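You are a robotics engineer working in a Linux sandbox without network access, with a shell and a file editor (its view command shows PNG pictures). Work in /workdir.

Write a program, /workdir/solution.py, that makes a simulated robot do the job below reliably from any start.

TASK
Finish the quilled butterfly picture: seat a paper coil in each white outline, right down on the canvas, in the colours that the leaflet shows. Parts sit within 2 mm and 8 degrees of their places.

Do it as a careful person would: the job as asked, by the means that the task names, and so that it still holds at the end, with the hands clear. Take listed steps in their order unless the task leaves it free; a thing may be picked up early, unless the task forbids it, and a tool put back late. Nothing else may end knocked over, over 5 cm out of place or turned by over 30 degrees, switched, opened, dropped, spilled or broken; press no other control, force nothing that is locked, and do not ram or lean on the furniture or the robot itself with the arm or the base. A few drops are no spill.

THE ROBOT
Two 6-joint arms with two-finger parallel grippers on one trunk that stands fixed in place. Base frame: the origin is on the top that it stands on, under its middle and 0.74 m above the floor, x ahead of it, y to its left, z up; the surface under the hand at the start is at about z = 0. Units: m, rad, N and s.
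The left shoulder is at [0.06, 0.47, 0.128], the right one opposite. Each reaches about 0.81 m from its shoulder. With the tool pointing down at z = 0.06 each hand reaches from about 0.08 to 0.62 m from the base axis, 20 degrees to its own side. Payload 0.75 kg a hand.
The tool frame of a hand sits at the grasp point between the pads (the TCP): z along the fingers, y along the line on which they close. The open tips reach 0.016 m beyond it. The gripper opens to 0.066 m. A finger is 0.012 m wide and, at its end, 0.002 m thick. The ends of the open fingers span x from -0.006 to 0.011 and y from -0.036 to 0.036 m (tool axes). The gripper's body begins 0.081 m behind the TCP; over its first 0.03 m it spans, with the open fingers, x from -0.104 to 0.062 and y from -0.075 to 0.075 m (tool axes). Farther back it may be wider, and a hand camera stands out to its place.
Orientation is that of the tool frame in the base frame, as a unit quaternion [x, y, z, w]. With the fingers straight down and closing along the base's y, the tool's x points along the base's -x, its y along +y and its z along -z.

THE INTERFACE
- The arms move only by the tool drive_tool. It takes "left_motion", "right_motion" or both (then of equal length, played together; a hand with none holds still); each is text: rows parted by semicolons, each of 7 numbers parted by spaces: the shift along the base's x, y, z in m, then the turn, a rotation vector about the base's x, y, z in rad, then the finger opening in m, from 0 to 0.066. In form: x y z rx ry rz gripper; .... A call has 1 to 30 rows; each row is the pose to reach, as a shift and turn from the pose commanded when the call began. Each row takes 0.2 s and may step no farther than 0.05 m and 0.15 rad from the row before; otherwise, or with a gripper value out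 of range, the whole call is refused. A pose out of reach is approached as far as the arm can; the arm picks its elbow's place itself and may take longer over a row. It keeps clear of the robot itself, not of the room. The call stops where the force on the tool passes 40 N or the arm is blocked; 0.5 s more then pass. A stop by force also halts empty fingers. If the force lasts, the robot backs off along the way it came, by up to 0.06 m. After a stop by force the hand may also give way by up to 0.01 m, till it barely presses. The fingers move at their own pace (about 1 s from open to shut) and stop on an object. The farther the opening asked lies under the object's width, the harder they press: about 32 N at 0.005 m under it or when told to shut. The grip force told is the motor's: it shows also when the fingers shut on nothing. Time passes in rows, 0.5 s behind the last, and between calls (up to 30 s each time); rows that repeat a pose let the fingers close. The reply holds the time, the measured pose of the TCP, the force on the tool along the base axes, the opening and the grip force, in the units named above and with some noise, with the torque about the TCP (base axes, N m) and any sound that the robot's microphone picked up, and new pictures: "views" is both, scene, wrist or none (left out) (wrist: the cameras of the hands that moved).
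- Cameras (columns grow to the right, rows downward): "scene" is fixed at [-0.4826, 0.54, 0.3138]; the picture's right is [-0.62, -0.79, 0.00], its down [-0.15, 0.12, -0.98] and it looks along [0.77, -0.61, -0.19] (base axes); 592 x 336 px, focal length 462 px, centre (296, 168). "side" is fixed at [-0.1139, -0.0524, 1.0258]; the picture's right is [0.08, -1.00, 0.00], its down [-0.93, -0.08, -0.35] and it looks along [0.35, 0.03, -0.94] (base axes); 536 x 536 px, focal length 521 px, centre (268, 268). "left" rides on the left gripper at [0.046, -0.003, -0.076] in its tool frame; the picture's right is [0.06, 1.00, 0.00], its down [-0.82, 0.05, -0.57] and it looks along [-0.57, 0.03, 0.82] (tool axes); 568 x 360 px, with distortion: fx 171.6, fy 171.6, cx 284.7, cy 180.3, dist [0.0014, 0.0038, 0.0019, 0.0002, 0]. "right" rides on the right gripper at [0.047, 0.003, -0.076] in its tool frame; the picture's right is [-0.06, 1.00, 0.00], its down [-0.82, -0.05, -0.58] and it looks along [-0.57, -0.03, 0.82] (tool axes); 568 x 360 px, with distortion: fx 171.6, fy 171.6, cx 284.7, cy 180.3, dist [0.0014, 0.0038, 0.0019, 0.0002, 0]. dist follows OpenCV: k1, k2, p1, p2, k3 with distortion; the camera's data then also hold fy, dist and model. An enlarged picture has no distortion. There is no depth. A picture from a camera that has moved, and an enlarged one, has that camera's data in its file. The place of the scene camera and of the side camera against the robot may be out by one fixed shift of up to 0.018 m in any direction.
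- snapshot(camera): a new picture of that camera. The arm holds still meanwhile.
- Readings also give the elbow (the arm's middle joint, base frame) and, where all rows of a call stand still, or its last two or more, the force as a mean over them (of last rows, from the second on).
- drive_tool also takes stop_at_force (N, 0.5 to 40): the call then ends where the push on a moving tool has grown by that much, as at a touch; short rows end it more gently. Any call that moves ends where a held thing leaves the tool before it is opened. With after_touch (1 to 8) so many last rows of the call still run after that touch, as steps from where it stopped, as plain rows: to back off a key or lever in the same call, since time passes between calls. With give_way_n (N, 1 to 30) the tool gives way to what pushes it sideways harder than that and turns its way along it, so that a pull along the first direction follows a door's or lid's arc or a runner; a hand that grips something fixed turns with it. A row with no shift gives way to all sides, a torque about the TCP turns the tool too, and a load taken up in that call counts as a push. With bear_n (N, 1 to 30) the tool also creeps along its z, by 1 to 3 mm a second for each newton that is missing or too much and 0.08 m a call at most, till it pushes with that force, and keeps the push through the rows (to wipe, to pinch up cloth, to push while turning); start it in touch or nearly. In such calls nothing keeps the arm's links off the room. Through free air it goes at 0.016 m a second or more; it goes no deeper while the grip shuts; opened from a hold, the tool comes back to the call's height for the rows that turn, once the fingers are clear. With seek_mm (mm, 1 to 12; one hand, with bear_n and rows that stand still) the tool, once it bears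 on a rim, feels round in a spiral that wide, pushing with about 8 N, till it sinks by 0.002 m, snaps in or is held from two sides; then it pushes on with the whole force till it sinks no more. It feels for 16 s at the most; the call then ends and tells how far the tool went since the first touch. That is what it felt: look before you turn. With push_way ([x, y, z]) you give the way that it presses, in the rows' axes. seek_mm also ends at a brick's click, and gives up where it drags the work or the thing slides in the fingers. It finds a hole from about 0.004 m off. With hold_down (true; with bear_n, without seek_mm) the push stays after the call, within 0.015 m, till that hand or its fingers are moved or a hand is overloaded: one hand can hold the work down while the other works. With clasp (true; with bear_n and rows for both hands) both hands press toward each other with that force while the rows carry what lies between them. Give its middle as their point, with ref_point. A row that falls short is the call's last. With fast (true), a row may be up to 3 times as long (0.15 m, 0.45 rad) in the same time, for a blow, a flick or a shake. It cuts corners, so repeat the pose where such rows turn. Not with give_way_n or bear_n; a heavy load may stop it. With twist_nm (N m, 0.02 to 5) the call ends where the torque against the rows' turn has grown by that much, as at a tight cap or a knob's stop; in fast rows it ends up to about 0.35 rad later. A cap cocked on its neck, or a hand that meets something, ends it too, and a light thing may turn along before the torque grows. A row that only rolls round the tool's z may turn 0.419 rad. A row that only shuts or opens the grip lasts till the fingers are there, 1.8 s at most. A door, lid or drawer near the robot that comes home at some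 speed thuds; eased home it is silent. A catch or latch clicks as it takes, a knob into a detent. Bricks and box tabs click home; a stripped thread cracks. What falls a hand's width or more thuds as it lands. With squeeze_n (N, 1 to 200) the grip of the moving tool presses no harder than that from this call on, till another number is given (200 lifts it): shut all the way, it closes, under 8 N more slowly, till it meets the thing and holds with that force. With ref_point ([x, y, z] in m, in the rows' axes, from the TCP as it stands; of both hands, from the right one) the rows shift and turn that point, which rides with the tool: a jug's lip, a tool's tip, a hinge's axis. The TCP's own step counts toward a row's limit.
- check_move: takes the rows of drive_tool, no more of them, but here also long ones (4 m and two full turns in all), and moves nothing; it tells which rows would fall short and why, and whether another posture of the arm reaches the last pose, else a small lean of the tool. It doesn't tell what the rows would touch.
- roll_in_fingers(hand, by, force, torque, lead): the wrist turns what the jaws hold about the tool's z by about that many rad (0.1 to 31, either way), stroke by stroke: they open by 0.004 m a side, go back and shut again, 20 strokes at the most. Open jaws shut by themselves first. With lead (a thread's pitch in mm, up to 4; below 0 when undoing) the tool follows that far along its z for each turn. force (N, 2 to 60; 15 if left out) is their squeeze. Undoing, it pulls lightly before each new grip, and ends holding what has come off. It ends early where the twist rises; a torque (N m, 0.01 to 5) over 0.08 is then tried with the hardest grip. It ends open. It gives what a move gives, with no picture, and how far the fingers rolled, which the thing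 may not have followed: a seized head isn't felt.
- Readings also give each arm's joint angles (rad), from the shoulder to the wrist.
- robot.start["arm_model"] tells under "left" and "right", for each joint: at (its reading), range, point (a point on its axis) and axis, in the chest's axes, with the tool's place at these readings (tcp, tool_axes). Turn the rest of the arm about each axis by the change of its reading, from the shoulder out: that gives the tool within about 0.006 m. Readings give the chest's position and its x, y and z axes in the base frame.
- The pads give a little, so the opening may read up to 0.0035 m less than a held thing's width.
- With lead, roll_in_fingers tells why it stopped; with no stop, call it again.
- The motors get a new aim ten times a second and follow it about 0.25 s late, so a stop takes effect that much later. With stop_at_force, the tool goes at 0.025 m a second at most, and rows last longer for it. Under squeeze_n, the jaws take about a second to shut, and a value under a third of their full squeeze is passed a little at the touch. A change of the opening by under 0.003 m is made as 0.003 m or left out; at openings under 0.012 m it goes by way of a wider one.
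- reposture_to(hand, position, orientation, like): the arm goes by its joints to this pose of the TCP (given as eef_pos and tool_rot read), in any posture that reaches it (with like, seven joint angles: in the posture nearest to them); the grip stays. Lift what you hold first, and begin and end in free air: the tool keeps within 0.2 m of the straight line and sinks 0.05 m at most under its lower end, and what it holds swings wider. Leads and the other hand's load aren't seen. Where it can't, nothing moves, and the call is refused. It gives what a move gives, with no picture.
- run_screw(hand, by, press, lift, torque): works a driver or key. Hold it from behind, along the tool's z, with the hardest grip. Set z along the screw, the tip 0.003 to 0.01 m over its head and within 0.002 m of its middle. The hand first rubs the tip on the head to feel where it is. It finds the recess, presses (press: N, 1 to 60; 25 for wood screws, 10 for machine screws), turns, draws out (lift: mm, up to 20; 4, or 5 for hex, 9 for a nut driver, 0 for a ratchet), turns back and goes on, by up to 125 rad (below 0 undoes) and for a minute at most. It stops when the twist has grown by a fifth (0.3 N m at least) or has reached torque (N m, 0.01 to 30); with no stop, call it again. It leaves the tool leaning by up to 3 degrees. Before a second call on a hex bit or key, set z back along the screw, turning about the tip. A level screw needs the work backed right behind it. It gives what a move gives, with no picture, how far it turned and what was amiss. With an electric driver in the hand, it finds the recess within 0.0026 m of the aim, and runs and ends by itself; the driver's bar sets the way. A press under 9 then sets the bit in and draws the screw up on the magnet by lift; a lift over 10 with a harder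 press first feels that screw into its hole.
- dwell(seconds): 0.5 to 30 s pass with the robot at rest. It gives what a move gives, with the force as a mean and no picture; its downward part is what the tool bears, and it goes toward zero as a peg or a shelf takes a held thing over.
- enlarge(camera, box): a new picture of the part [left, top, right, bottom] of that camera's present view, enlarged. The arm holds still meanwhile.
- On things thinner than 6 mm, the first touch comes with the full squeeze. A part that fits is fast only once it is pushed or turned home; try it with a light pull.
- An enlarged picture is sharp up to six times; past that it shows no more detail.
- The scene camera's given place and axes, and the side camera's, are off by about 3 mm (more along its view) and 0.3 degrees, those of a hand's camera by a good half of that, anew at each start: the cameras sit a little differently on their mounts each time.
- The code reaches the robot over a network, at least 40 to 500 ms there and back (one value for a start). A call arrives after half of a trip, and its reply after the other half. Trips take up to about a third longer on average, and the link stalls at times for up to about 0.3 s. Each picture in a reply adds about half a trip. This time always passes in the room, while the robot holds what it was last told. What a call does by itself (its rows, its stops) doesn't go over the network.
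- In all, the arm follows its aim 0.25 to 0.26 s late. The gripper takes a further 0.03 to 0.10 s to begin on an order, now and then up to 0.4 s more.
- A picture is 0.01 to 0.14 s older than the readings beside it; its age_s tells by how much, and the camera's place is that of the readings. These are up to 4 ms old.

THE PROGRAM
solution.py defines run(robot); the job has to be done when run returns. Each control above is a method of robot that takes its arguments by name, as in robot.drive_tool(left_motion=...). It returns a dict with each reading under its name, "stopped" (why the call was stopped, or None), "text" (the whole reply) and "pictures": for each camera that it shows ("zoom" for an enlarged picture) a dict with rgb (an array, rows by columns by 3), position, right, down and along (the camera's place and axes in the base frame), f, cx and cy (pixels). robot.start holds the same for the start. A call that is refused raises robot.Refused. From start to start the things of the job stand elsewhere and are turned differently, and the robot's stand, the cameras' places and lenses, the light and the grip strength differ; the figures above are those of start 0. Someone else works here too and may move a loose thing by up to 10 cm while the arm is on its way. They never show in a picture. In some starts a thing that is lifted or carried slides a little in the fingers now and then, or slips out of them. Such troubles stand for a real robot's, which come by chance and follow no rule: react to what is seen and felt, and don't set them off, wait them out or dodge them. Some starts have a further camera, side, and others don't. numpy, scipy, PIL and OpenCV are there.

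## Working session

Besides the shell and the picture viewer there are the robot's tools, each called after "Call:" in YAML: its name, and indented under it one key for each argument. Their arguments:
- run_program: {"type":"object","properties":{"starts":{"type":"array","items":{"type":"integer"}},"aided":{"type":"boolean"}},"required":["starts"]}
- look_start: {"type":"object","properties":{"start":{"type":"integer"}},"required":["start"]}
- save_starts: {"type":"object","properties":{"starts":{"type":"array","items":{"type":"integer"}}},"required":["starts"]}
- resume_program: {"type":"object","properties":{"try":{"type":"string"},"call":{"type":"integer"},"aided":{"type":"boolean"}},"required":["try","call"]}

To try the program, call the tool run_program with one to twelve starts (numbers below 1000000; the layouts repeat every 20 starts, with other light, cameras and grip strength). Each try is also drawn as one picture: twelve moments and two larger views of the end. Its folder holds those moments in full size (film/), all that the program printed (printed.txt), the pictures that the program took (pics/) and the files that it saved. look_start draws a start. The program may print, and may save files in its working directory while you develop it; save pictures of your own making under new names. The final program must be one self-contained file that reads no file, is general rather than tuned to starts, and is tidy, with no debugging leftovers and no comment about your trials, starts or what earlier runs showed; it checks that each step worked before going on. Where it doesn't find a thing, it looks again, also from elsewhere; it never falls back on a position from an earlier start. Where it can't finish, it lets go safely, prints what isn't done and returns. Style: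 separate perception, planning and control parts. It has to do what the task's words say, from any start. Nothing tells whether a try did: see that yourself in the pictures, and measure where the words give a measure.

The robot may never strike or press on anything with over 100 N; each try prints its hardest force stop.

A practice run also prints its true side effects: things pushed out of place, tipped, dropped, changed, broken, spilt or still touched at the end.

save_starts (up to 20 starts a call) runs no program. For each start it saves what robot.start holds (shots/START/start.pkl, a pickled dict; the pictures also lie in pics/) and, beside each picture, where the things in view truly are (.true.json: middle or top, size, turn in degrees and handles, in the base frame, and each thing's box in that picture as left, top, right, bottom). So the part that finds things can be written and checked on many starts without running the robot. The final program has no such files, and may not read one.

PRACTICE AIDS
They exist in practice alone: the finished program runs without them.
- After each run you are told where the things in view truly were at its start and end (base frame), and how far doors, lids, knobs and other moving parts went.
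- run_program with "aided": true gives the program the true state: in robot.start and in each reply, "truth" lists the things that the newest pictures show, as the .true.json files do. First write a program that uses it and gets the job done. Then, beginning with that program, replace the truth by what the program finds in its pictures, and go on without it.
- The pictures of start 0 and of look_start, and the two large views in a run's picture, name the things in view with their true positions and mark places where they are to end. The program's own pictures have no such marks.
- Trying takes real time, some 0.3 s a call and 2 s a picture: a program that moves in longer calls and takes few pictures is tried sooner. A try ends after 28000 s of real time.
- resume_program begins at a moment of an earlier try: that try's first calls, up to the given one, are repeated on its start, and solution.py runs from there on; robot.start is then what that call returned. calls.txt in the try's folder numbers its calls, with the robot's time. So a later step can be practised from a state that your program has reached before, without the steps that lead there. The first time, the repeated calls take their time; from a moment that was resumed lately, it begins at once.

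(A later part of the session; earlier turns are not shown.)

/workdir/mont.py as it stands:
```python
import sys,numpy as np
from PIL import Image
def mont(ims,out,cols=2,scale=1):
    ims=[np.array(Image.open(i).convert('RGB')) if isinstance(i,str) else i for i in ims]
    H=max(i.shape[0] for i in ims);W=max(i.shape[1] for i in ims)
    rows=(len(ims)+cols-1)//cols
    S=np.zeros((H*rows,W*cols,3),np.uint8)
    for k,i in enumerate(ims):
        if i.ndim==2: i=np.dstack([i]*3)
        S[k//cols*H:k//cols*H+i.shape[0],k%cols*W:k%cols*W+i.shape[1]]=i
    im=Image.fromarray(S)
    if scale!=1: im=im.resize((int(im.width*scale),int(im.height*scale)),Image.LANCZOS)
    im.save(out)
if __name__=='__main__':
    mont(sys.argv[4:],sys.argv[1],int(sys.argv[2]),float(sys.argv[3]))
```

View /workdir/v/a.png

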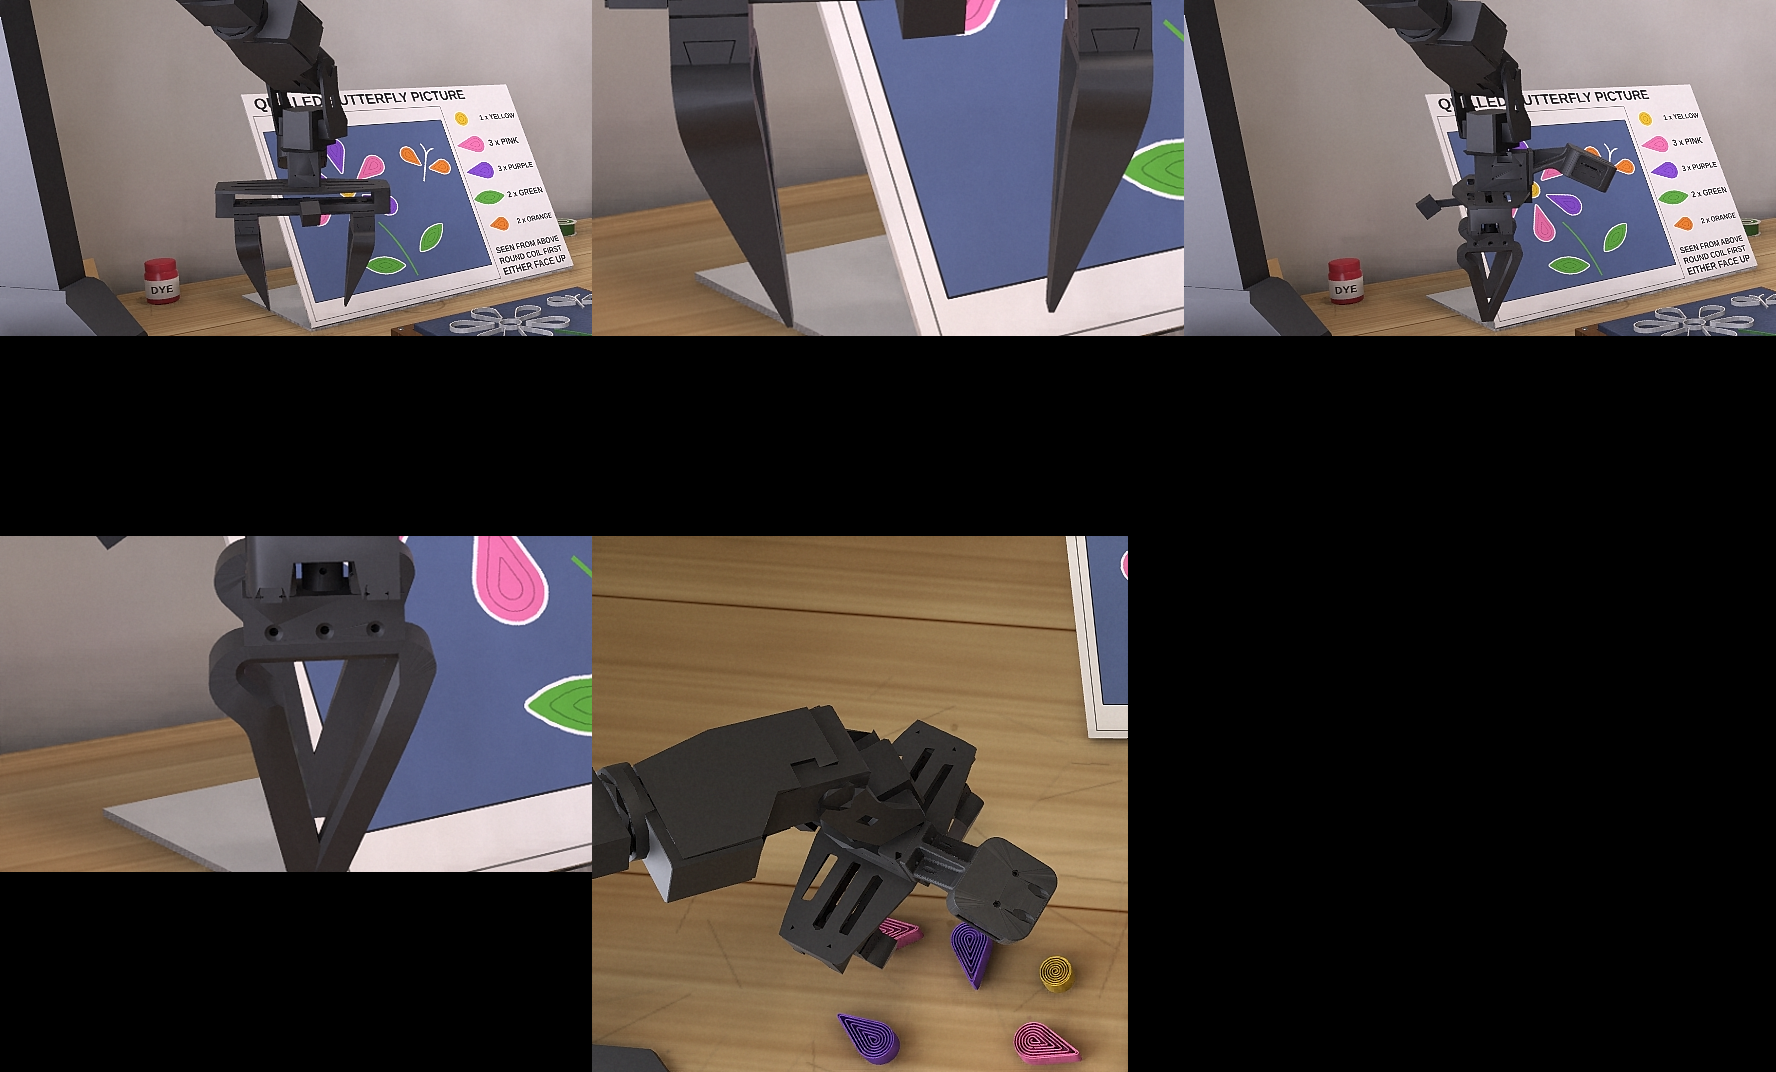

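View /workdir/v/b.png

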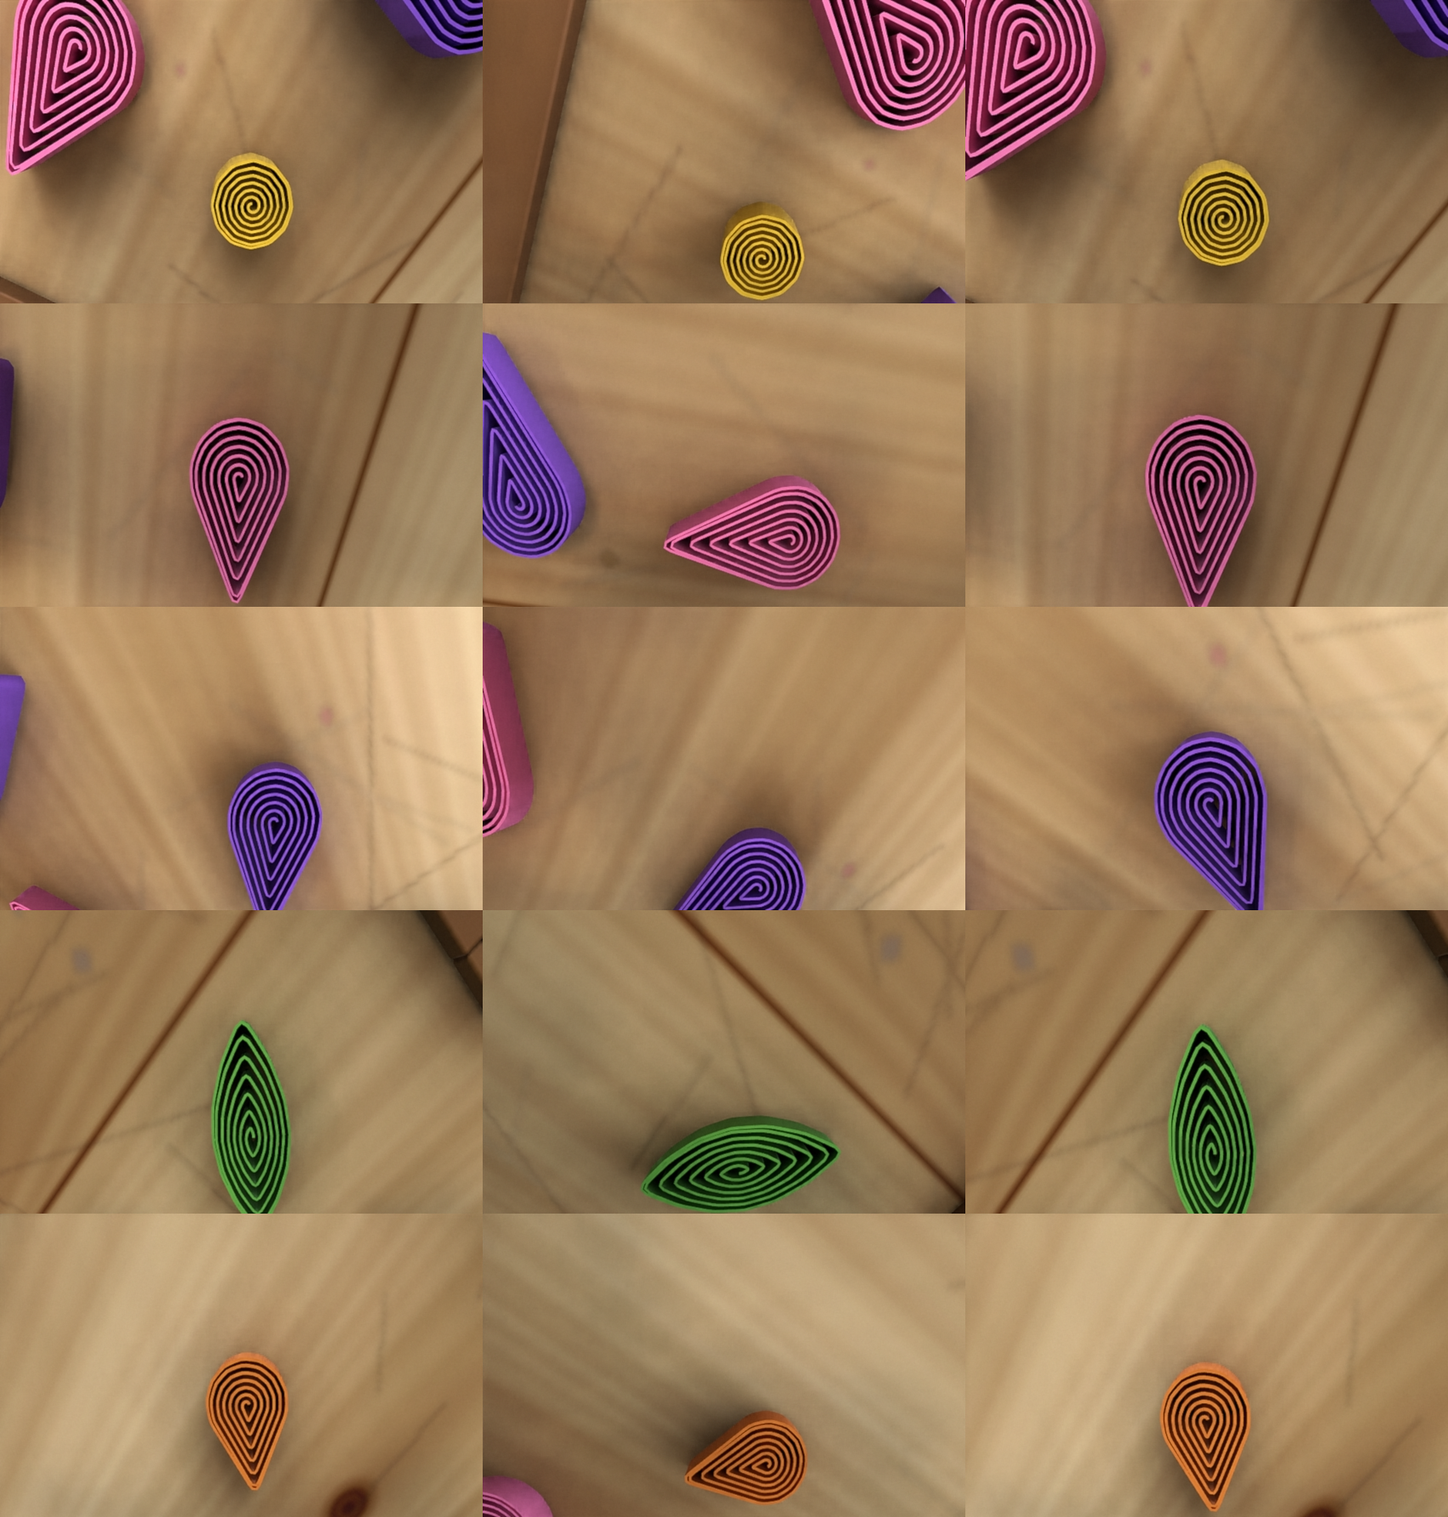

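```bash
cd /workdir; ls -la
```

```text
total 93900
drwxr-xr-x  7 agent agent     4096 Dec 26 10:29 .
drwxr-xr-x 22 root  root      4096 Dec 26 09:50 ..
-rw-r--r--  1 agent agent 96018885 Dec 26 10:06 V.pkl
-rw-r--r--  1 agent agent      675 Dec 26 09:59 an1.py
-rw-r--r--  1 agent agent     1400 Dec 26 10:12 an2.py
-rw-r--r--  1 agent agent      302 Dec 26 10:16 an3.py
-rw-r--r--  1 agent agent      938 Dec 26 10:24 an4.py
-rw-r--r--  1 agent agent      768 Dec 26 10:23 an5.py
-rw-r--r--  1 agent agent     3849 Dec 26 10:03 ba.py
-rw-r--r--  1 agent agent     7585 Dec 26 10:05 ba.txt
-rw-r--r--  1 agent agent     1472 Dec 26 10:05 ba2.py
-rw-r--r--  1 agent agent     2377 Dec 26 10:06 cal1.py
-rw-r--r--  1 agent agent     1938 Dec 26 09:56 exp_head.py
-rw-r--r--  1 agent agent      496 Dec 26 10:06 g.npy
-rw-r--r--  1 agent agent     1175 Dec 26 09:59 kin.py
-rw-r--r--  1 agent agent      683 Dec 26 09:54 mont.py
drwxr-xr-x  2 agent agent     4096 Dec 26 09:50 pics
-rw-r--r--  1 agent agent     1239 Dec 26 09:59 plot.py
-rw-r--r--  1 agent agent      755 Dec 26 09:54 ranges.py
-rw-r--r--  1 agent agent     1384 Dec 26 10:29 reach.py
-rw-r--r--  1 agent agent     1232 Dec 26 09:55 rect.py
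drwxr-xr-x 13 agent agent     4096 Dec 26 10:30 runs
-rw-r--r--  1 agent agent      815 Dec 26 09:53 sheet.py
drwxr-xr-x 22 agent agent     4096 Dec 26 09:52 shots
-rw-r--r--  1 agent agent      600 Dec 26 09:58 showlog.py
-rw-r--r--  1 agent agent     4511 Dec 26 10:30 solution.py
drwxr-xr-x  3 agent agent     4096 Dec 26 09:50 start0
-rw-r--r--  1 agent agent     1288 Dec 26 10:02 t1.py
drwxr-xr-x  2 agent agent     4096 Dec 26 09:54 v
-rw-r--r--  1 agent agent     2263 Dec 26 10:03 vis0.py
```

```bash
cd /workdir; cat kin.py vis0.py ba.py exp_head.py
```

```text
import numpy as np
from scipy.spatial.transform import Rotation as R
J=[0,1,3,4,5,6]
class Kin:
    def __init__(s,st,h):
        m=st['arm_model'][h]
        s.q0=np.array(m['at'])[J];s.pt=np.array(m['point'])[J]+np.array(st['chest position']);a=np.array(m['axis'])[J];s.ax=a/np.linalg.norm(a,axis=1)[:,None]
        s.tcp=np.array(m['tcp'])+np.array(st['chest position']);s.R0=R.from_matrix(np.array(m['tool_axes']).T).as_matrix()
        s.range=np.array(m['range'])[J]
    def fk(s,q,jac=False):
        M=np.eye(3);t=np.zeros(3);P=[];A=[]
        for i in range(6):
            P.append(M@s.pt[i]+t);A.append(M@s.ax[i])
            Ri=R.from_rotvec(s.ax[i]*(q[i]-s.q0[i])).as_matrix()
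            t=t+M@(s.pt[i]-Ri@s.pt[i]);M=M@Ri
        p=M@s.tcp+t
        if jac:
            A=np.array(A);return p,M@s.R0,np.vstack([np.cross(A,p-np.array(P)).T,A.T])
        return p,M@s.R0
    def ik(s,p,M,q):
        q=np.array(q,float)
        for i in range(30):
            p1,M1,Jc=s.fk(q,True)
            e=np.r_[p-p1,R.from_matrix(M@M1.T).as_rotvec()]
            q+=np.linalg.solve(Jc.T@Jc+1e-8*np.eye(6),Jc.T@e)
            if np.abs(e).max()<1e-7:break
        return q
import numpy as np,cv2
from scipy.spatial.transform import Rotation as R
from scipy.ndimage import map_coordinates
class Cam:
    def __init__(s,p=None):
        if p is None: return
        s.pos=np.array(p['position'],float);s.A=R.from_matrix(np.array([p['right'],p['down'],p['along']]).T).as_matrix()
        s.f=p['f'];s.c=np.array([p['cx'],p['cy']]);s.rgb=p['rgb']
    def moved(s,d):
        c=Cam();c.__dict__.update(s.__dict__);c.pos=s.pos+d[:3];c.A=R.from_rotvec(d[3:6]).as_matrix()@s.A;return c
    def proj(s,X):
        d=(X-s.pos)@s.A;return s.c+s.f*d[...,:2]/d[...,2:]
    def onplane(s,uv,z):
        d=np.concatenate([(uv-s.c)/s.f,np.ones(uv.shape[:-1]+(1,))],-1)@s.A.T
        return s.pos+d*((z-s.pos[2])/d[...,2:])
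def drop(Rr,L,r,n=48):
    a=np.arccos((Rr-r)/L);t=np.linspace(a,2*np.pi-a,n//2);u=np.linspace(-a,a,5)
    P=[np.c_[Rr*np.cos(t),Rr*np.sin(t)]];N=[np.c_[np.cos(t),np.sin(t)]]
    T=np.c_[L+r*np.cos(u),r*np.sin(u)];k=np.linspace(0,1,n//4+2)[1:-1,None]
    P+=[P[0][-1]*(1-k)+T[0]*k,T,T[-1]*(1-k)+P[0][0]*k];N+=[N[0][-1]+0*k,np.c_[np.cos(u),np.sin(u)],N[0][0]+0*k]
    return np.vstack(P),np.vstack(N)
def lens(W,L,r,n=48):
    w=W-r;Ra=(L*L+w*w)/(2*w);a=np.arcsin(L/Ra);t=np.linspace(-a,a,n//2+2)[1:-1]
    N=np.c_[-np.sin(t),np.cos(t)];P=N*(Ra+r)-[0,Ra-w]
    u=np.linspace(np.pi/2+a,3*np.pi/2-a,5);N2=np.c_[np.cos(u),np.sin(u)];P2=N2*r-[L,0]
    P=np.vstack([P,P2]);N=np.vstack([N,N2]);return np.vstack([P,-P]),np.vstack([N,-N])
def circ(Rr,n=48):
    t=np.arange(n)*2*np.pi/n;N=np.c_[np.cos(t),np.sin(t)];return N*Rr,N
def rot2(a): return np.array([[np.cos(a),-np.sin(a)],[np.sin(a),np.cos(a)]])
def edges(cam,ch,X,N3,T3,rad):
    uv=cam.proj(X);t=cam.proj(X+T3*1e-4)-uv;n=np.c_[t[:,1],-t[:,0]];n/=np.linalg.norm(n,axis=1)[:,None]
    n*=np.sign(((cam.proj(X+N3*1e-4)-uv)*n).sum(1))[:,None]
    k=np.arange(-rad-1,rad+1.01,.5);S=uv[:,None]+n[:,None]*k[:,None]
    v=map_coordinates(ch,[S[...,1]-.5,S[...,0]-.5],order=1,cval=np.nan)
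    g=np.nan_to_num(v[:,:-2]-v[:,2:]);k=k[1:-1]
    gg=g[:,1:-1]*np.exp(-.5*(k[1:-1]/rad)**2)
    i=gg.argmax(1)+1;r=np.arange(len(i));a,b,c=g[r,i-1],g[r,i],g[r,i+1]
    off=k[i]+.5*np.clip(.5*(a-c)/np.minimum(a-2*b+c,-1e-6),-1,1)
    ok=np.isfinite(v).all(1)
    return uv+n*off[:,None],n,b*ok
import pickle,sys
from vis0 import *
from scipy.optimize import least_squares
from scipy.sparse import lil_matrix
from mont import mont
np.set_printoptions(precision=2,suppress=True,linewidth=180)
# picture coords mm (u,v)
S0=[('r',-42.5,25,0)]+[('p',-42.5+52.5*np.cos(a),25+52.5*np.sin(a),a+np.pi) for a in np.radians([90,150,210,270,330,30])]+[('w',53,60.5,np.radians(-50)),('w',98.5,39,np.radians(176)),('l',47.2,-49.2,np.radians(35)),('l',-25.7,-72.7,np.radians(-11))]
g0=np.r_[[12.5, 14.5,33,1.5, 11.7,21.5,1.5, 12,26,1.5, 1.5,4.,18.],np.array([s[1:] for s in S0]).ravel()]
def model(g):
    sh={'r':circ(g[0]),'p':drop(*g[1:4]),'w':drop(*g[4:7]),'l':lens(*g[7:10])}
    P=[];N=[];I=[]
    for k,(s,(u,v,a)) in enumerate(zip(S0,g[13:].reshape(-1,3))):
        p,n=sh[s[0]];P.append(p@rot2(a).T+[u,v]);N.append(n@rot2(a).T);I+=[k]*len(p)
    P=np.vstack(P);N=np.vstack(N);t=g[10]/2
    P=np.vstack([P+N*t,P-N*t]);N=np.vstack([N,-N]);I=np.array(I+I)
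    k=np.linspace(-.9,.9,30)
    B=np.vstack([np.c_[k*120,k*0+100],np.c_[k*120,k*0-100],np.c_[k*0+120,k*100],np.c_[k*0-120,k*100]]);BN=np.repeat([[0,1],[0,-1],[1,0],[-1,0]],30,0)
    f=lambda P:np.c_[P[:,1],-P[:,0],0*P[:,0]]
    return f(P)*1e-3,f(N),I,f(B)*1e-3,f(BN)
def pts(g,M,foot):
    X=M[0].copy();X[:,2]=np.where(foot,22-g[11],22)*1e-3;return X
def fit(cam,g,rads):
    M=model(g);ch=cv2.GaussianBlur(cam.rgb[...,0].astype(np.float32),(0,0),.6);T=np.cross(M[1],[0,0,1])
    dark=cv2.dilate(((cam.rgb[...,2].astype(int)-cam.rgb[...,0]<10)&(cam.rgb.max(2)<90)).astype(np.uint8),np.ones((5,5)))
    for rad in rads:
        foot=((cam.pos-M[0])*M[1]).sum(1)>0;X=pts(g,M,foot)
        uv,n,s=edges(cam,ch,X,M[1],T,rad)
        ij=np.clip(uv.astype(int),0,[567,356]);ok=(s>12)
        if ok.sum()<30: return None,None
        r=least_squares(lambda d:((cam.moved(d).proj(X[ok])-uv[ok])*n[ok]).sum(1),np.zeros(6),loss='cauchy',f_scale=max(.4,rad/5),x_scale=[1e-3]*3+[1e-2]*3)
        cam=cam.moved(r.x)
    idx=np.flatnonzero(ok)[np.abs(r.fun)<2]
    return cam,dict(idx=idx,uv=uv[idx],n=n[idx],foot=foot,rms=np.median(np.abs(r.fun)))
def coarse(cam,g):
    s=.001;u,v=np.meshgrid(np.arange(-.16,.16,s),np.arange(-.16,.16,s))
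    M=model(g);best=None
    w=((cam.rgb.min(2)>120)&(np.ptp(cam.rgb,axis=2)<40)).astype(np.float32)
    for dz in np.arange(-.02,.021,.004):
      for a in np.radians(np.arange(-6,7,2)):
        c=cam.moved(np.r_[0,0,dz,0,0,a])
        m=c.proj(np.stack([u,v,0*u+.021],-1)).astype(np.float32)
        im=cv2.GaussianBlur(cv2.remap(w,m[...,0],m[...,1],cv2.INTER_LINEAR),(0,0),1.2)
        t=np.zeros((250,250),np.float32);ij=np.round(M[0][:,:2]/s+125).astype(int);t[ij[:,1],ij[:,0]]=1;t=cv2.GaussianBlur(t,(0,0),1)
        r=cv2.matchTemplate(im,t,cv2.TM_CCORR)/np.sqrt((im**2).sum()+1);_,mx,_,loc=cv2.minMaxLoc(r)
        if best is None or mx>best[0]: best=(mx,c.moved(np.r_[-(np.array(loc)-35)*s,0,0,0,0]))
    return best[1]
def draw(cam,g):
    M=model(g);im=cam.rgb.copy();foot=((cam.pos-M[0])*M[1]).sum(1)>0
    for p in cam.proj(pts(g,M,foot)): 
        if np.abs(p).max()<2000: cv2.circle(im,(int(p[0]),int(p[1])),1,(255,0,0),-1)
    return im
if __name__=='__main__':
    V=[]
    for d in sys.argv[1:]:
        L=pickle.load(open(d+'/log.pkl','rb'));c=np.array([t for t in L[0]['r']['truth'] if t['name']=='outlined canvas'][0]['centre'])*[1,1,0]
        for i,e in enumerate(L):
            if e['tag']!='cal':continue
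            c0=Cam(e['r']['pictures']['zoom']);c0.pos-=c
            cam,o=fit(coarse(c0,g0),g0,[12,10,8,6,4,3,3])
            if cam is None: print('fail',i);continue
            V.append(dict(d=d,i=i,h=e['h'],c0=c0,cam=cam,o=o,c=c,read=L[i-1]['r'],st=L[0]['r']))
            print(d[-3:],i,len(o['idx']),round(o['rms'],2),(cam.pos-c0.pos)*1e3,np.degrees(R.from_matrix(cam.A@c0.A.T).as_rotvec()))
    pickle.dump(V,open('V.pkl','wb'))
import numpy as np, pickle, time
from scipy.spatial.transform import Rotation as R
LOG=[]
class X:
    def __init__(s,robot):
        s.r=robot; st=robot.start
        s.p={h:np.array(st[h+'_eef_pos']) for h in('left','right')}
        s.R={h:R.from_quat(st[h+'_tool_rot']) for h in('left','right')}
        s.g={h:0.066 for h in('left','right')}
        LOG.append(dict(tag='start',r=st))
    def log(s,tag,r,h=None):
        LOG.append(dict(tag=tag,r=r,h=h,p={k:v.copy() for k,v in s.p.items()},q={k:v.as_quat() for k,v in s.R.items()}))
        return r
    def path(s,h,poses,tag='',g=None,**kw):
        if g is not None: s.g[h]=g
        rows=[list(p-s.p[h])+list((Q*s.R[h].inv()).as_rotvec())+[s.g[h]] for p,Q in poses]
        kw.setdefault('views','none')
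        r=s.r.drive_tool(**{h+'_motion':';'.join(' '.join('%.6f'%v for v in x) for x in rows)},**kw)
        s.p[h],s.R[h]=np.array(poses[-1][0],float),poses[-1][1]
        if r['stopped']: print('STOP',tag,r['stopped'])
        return s.log(tag,r,h)
    def go(s,h,p,Q=None,hold=0,step=0.04,tag='',**kw):
        p=np.array(p,float);Q=Q if Q is not None else s.R[h]
        dr=(Q*s.R[h].inv()).as_rotvec();dp=p-s.p[h]
        n=int(max(1,np.ceil(np.linalg.norm(dp)/step),np.ceil(np.linalg.norm(dr)/0.14)))
        P=[(s.p[h]+dp*(i+1)/n,R.from_rotvec(dr*(i+1)/n)*s.R[h]) for i in range(n)]
        P+=[P[-1]]*hold
        while len(P)>30:
            s.path(h,P[:30],tag+'_part',g=kw.get('g'));P=P[30:]
        return s.path(h,P,tag,**kw)
    def by(s,h,d,**kw): return s.go(h,s.p[h]+np.array(d),**kw)
    def dwell(s,t,tag='dwell',h=None): return s.log(tag,s.r.dwell(seconds=t),h)
    def zoom(s,cam,box,tag='zoom'): return s.log(tag,s.r.enlarge(camera=cam,box=box),cam)
    def snap(s,cam,tag='snap'): return s.log(tag,s.r.snapshot(camera=cam),cam)
    def save(s): pickle.dump(LOG,open('log.pkl','wb'))
def down(yaw): return R.from_euler('z',yaw)*R.from_quat([0,1,0,0])
```

```bash
cd /workdir; cat cal1.py; cat solution.py; cat mont.py
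```

```text
from ba import *
from kin import *
V=pickle.load(open('V.pkl','rb'))
def torque(K,q):
    # unit gravity moments about each axis for masses at elbow, wrist, hand
    M=np.eye(3);t=np.zeros(3);P=[];A=[]
    for i in range(6):
        P.append(M@K.pt[i]+t);A.append(M@K.ax[i]);Ri=R.from_rotvec(K.ax[i]*(q[i]-K.q0[i])).as_matrix();t=t+M@(K.pt[i]-Ri@K.pt[i]);M=M@Ri
    tcp=M@K.tcp+t;hand=P[4]*.55+tcp*.45
    ms=[((P[1]+P[2])/2,.8,1),(P[2],.3,1),((P[2]+P[4])/2,.6,2),(hand,.9,5)]
    return np.array([sum(np.cross(c-P[i],[0,0,-9.8*m])@A[i] for c,m,j in ms if j>=i) for i in range(6)])
for d in sorted(set(v['d'] for v in V)):
  for h in('left','right'):
    W=[v for v in V if v['d']==d and v['h']==h and len(v['o']['idx'])>400 and v['o']['rms']<.4];K=Kin(W[0]['st'],h)
    D=[]
    for v in W:
        r=v['read'];c0=v['c0'];p=np.array(r[h+'_eef_pos']);M=R.from_quat(r[h+'_tool_rot']).as_matrix()
        D.append((M.T@(c0.pos+v['c']-p),R.from_matrix(M.T@c0.A)))
    mp=np.mean([a for a,b in D],0);mR=R.concatenate([b for a,b in D]).mean().as_matrix()
    Q=[];E=[];Js=[]
    for v in W:
        c0=v['c0'];M=c0.A@mR.T;p=c0.pos+v['c']-M@mp
        q=K.ik(p,M,np.array(v['read'][h+'_joint angles'])[J]);Q.append(q)
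    Q=np.array(Q);TQ=np.array([torque(K,q) for q in Q])
    def res(x,mode):
        o=[]
        for v,q,tq in zip(W,Q,TQ):
            qq=q+x[:6]+(tq*x[18:24] if mode>=1 else 0)
            if mode>=2: qq=qq+x[24:30]*np.sin(q)+x[30:36]*np.cos(q)
            p,M=K.fk(qq);cp=p+M@(mp+x[6:9]);cA=M@R.from_rotvec(x[9:12]).as_matrix()@mR
            cam=v['cam'];Rc=R.from_rotvec(x[15:18]).as_matrix()
            tp=Rc@cam.pos+v['c']+x[12:15];tA=Rc@cam.A
            # error at the point 0.1 along tool z
            lever=mR.T@(np.array([0,0,.02])-mp)
            o.append(np.r_[(cp+cA@lever-tp-tA@lever)*1e3,np.degrees(R.from_matrix(cA@tA.T).as_rotvec())])
        return np.array(o)
    pri=np.r_[[.04]*6,[.002]*3,[.003]*3,[.003,.003,.001],[1e-5,1e-5,1e-3],[.01]*6,[.02]*12]
    for mode in(0,1,2):
        s=least_squares(lambda x:np.r_[(res(x,mode)/[.5,.5,.5,.2,.2,.2]).ravel(),x/pri],np.zeros(36),x_scale=pri);x=s.x
        print(d[-7:],h,mode,len(W),'rms',res(x,mode).std(0),'off',np.degrees(x[:6]),'mnt',x[6:9]*1e3,np.degrees(x[9:12]),'cv',x[12:15]*1e3,'sag',x[18:24]*1e3 if mode else '')
    if d.endswith('t0'): print(np.c_[[v['i'] for v in W],res(x,2),Q])
import numpy as np, pickle, time
from scipy.spatial.transform import Rotation as R
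LOG=[]
class X:
    def __init__(s,robot):
        s.r=robot; st=robot.start
        s.p={h:np.array(st[h+'_eef_pos']) for h in('left','right')}
        s.R={h:R.from_quat(st[h+'_tool_rot']) for h in('left','right')}
        s.g={h:0.066 for h in('left','right')}
        LOG.append(dict(tag='start',r=st))
    def log(s,tag,r,h=None):
        LOG.append(dict(tag=tag,r=r,h=h,p={k:v.copy() for k,v in s.p.items()},q={k:v.as_quat() for k,v in s.R.items()}))
        return r
    def path(s,h,poses,tag='',g=None,**kw):
        if g is not None: s.g[h]=g
        rows=[list(p-s.p[h])+list((Q*s.R[h].inv()).as_rotvec())+[s.g[h]] for p,Q in poses]
        kw.setdefault('views','none')
        r=s.r.drive_tool(**{h+'_motion':';'.join(' '.join('%.6f'%v for v in x) for x in rows)},**kw)
        s.p[h],s.R[h]=np.array(poses[-1][0],float),poses[-1][1]
        if r['stopped']: print('STOP',tag,r['stopped'])
        return s.log(tag,r,h)
    def go(s,h,p,Q=None,hold=0,step=0.04,tag='',**kw):
        p=np.array(p,float);Q=Q if Q is not None else s.R[h]
        dr=(Q*s.R[h].inv()).as_rotvec();dp=p-s.p[h]
        n=int(max(1,np.ceil(np.linalg.norm(dp)/step),np.ceil(np.linalg.norm(dr)/0.14)))
        P=[(s.p[h]+dp*(i+1)/n,R.from_rotvec(dr*(i+1)/n)*s.R[h]) for i in range(n)]
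        P+=[P[-1]]*hold
        while len(P)>30:
            s.path(h,P[:30],tag+'_part',g=kw.get('g'));P=P[30:]
        return s.path(h,P,tag,**kw)
    def by(s,h,d,**kw): return s.go(h,s.p[h]+np.array(d),**kw)
    def dwell(s,t,tag='dwell',h=None): return s.log(tag,s.r.dwell(seconds=t),h)
    def zoom(s,cam,box,tag='zoom'): return s.log(tag,s.r.enlarge(camera=cam,box=box),cam)
    def snap(s,cam,tag='snap'): return s.log(tag,s.r.snapshot(camera=cam),cam)
    def save(s): pickle.dump(LOG,open('log.pkl','wb'))
def down(yaw): return R.from_euler('z',yaw)*R.from_quat([0,1,0,0])
import numpy as np
from scipy.spatial.transform import Rotation as R
J=[0,1,3,4,5,6]
class Kin:
    def __init__(s,st,h):
        m=st['arm_model'][h]
        s.q0=np.array(m['at'])[J];s.pt=np.array(m['point'])[J]+np.array(st['chest position']);a=np.array(m['axis'])[J];s.ax=a/np.linalg.norm(a,axis=1)[:,None]
        s.tcp=np.array(m['tcp'])+np.array(st['chest position']);s.R0=R.from_matrix(np.array(m['tool_axes']).T).as_matrix()
        s.range=np.array(m['range'])[J]
    def fk(s,q,jac=False):
        M=np.eye(3);t=np.zeros(3);P=[];A=[]
        for i in range(6):
            P.append(M@s.pt[i]+t);A.append(M@s.ax[i])
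            Ri=R.from_rotvec(s.ax[i]*(q[i]-s.q0[i])).as_matrix()
            t=t+M@(s.pt[i]-Ri@s.pt[i]);M=M@Ri
        p=M@s.tcp+t
        if jac:
            A=np.array(A);return p,M@s.R0,np.vstack([np.cross(A,p-np.array(P)).T,A.T])
        return p,M@s.R0
    def ik(s,p,M,q):
        q=np.array(q,float)
        for i in range(30):
            p1,M1,Jc=s.fk(q,True)
            e=np.r_[p-p1,R.from_matrix(M@M1.T).as_rotvec()]
            q+=np.linalg.solve(Jc.T@Jc+1e-8*np.eye(6),Jc.T@e)
            if np.abs(e).max()<1e-7:break
        return q
def run(robot):
    x=X(robot);T=robot.start['truth']
    def zoomat(cam,P,half,tag):
        c=robot.start['pictures'][cam];d=np.array(P)-c['position'];u=c['cx']+c['f']*(d@c['right'])/(d@c['along']);v=c['cy']+c['f']*(d@c['down'])/(d@c['along'])
        w=c['f']*half/(d@c['along']);x.zoom(cam,[int(u-w),int(v-w),int(u+w),int(v+w)],tag)
    try:
        for h,sg in(('left',1),('right',-1)):
            p=[0.22,0.3*sg,0.22]
            r=robot.reposture_to(hand=h,position=p,orientation=[0,1,0,0])
            x.p[h]=np.array(p);x.R[h]=down(0)
        h='left';P=np.array([0.25,0.25,0.1])
        a=np.arctan2(.25-.54,.25+.4826)
        for yaw in(a,a-np.pi/2):
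            x.go(h,P,down(yaw));zoomat('scene',P+[0,0,.11],.15,'hand');zoomat('scene',P+[0,0,.02],.045,'hand')
        zoomat('side',P+[0,0,.11],.15,'hand')
        for h,idx in(('left',(0,1,2)),('right',(7,9))):
          for i in idx:
            t=T[i];c=np.array(t['centre'])
            for dy,z in((0,.06),(1.5,.05),(0,.045)):
                yaw=(np.radians(t['yaw'])+np.pi+dy+(2.7 if h=='left' else 1.5))%(2*np.pi)-(2.7 if h=='left' else 1.5)
                if h=='left' and yaw>1.5: yaw-=2*np.pi
                x.go(h,[c[0]+.015*np.cos(yaw),c[1]+.015*np.sin(yaw),.08],down(yaw));x.go(h,x.p[h]*[1,1,0]+[0,0,z+.01])
                x.zoom(h,[194,20,374,134],f'coil{i}')
          x.go(h,x.p[h]+[0,0,.1])
    finally: x.save()
import sys,numpy as np
from PIL import Image
def mont(ims,out,cols=2,scale=1):
    ims=[np.array(Image.open(i).convert('RGB')) if isinstance(i,str) else i for i in ims]
    H=max(i.shape[0] for i in ims);W=max(i.shape[1] for i in ims)
    rows=(len(ims)+cols-1)//cols
    S=np.zeros((H*rows,W*cols,3),np.uint8)
    for k,i in enumerate(ims):
        if i.ndim==2: i=np.dstack([i]*3)
        S[k//cols*H:k//cols*H+i.shape[0],k%cols*W:k%cols*W+i.shape[1]]=i
    im=Image.fromarray(S)
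    if scale!=1: im=im.resize((int(im.width*scale),int(im.height*scale)),Image.LANCZOS)
    im.save(out)
if __name__=='__main__':
    mont(sys.argv[4:],sys.argv[1],int(sys.argv[2]),float(sys.argv[3]))
```

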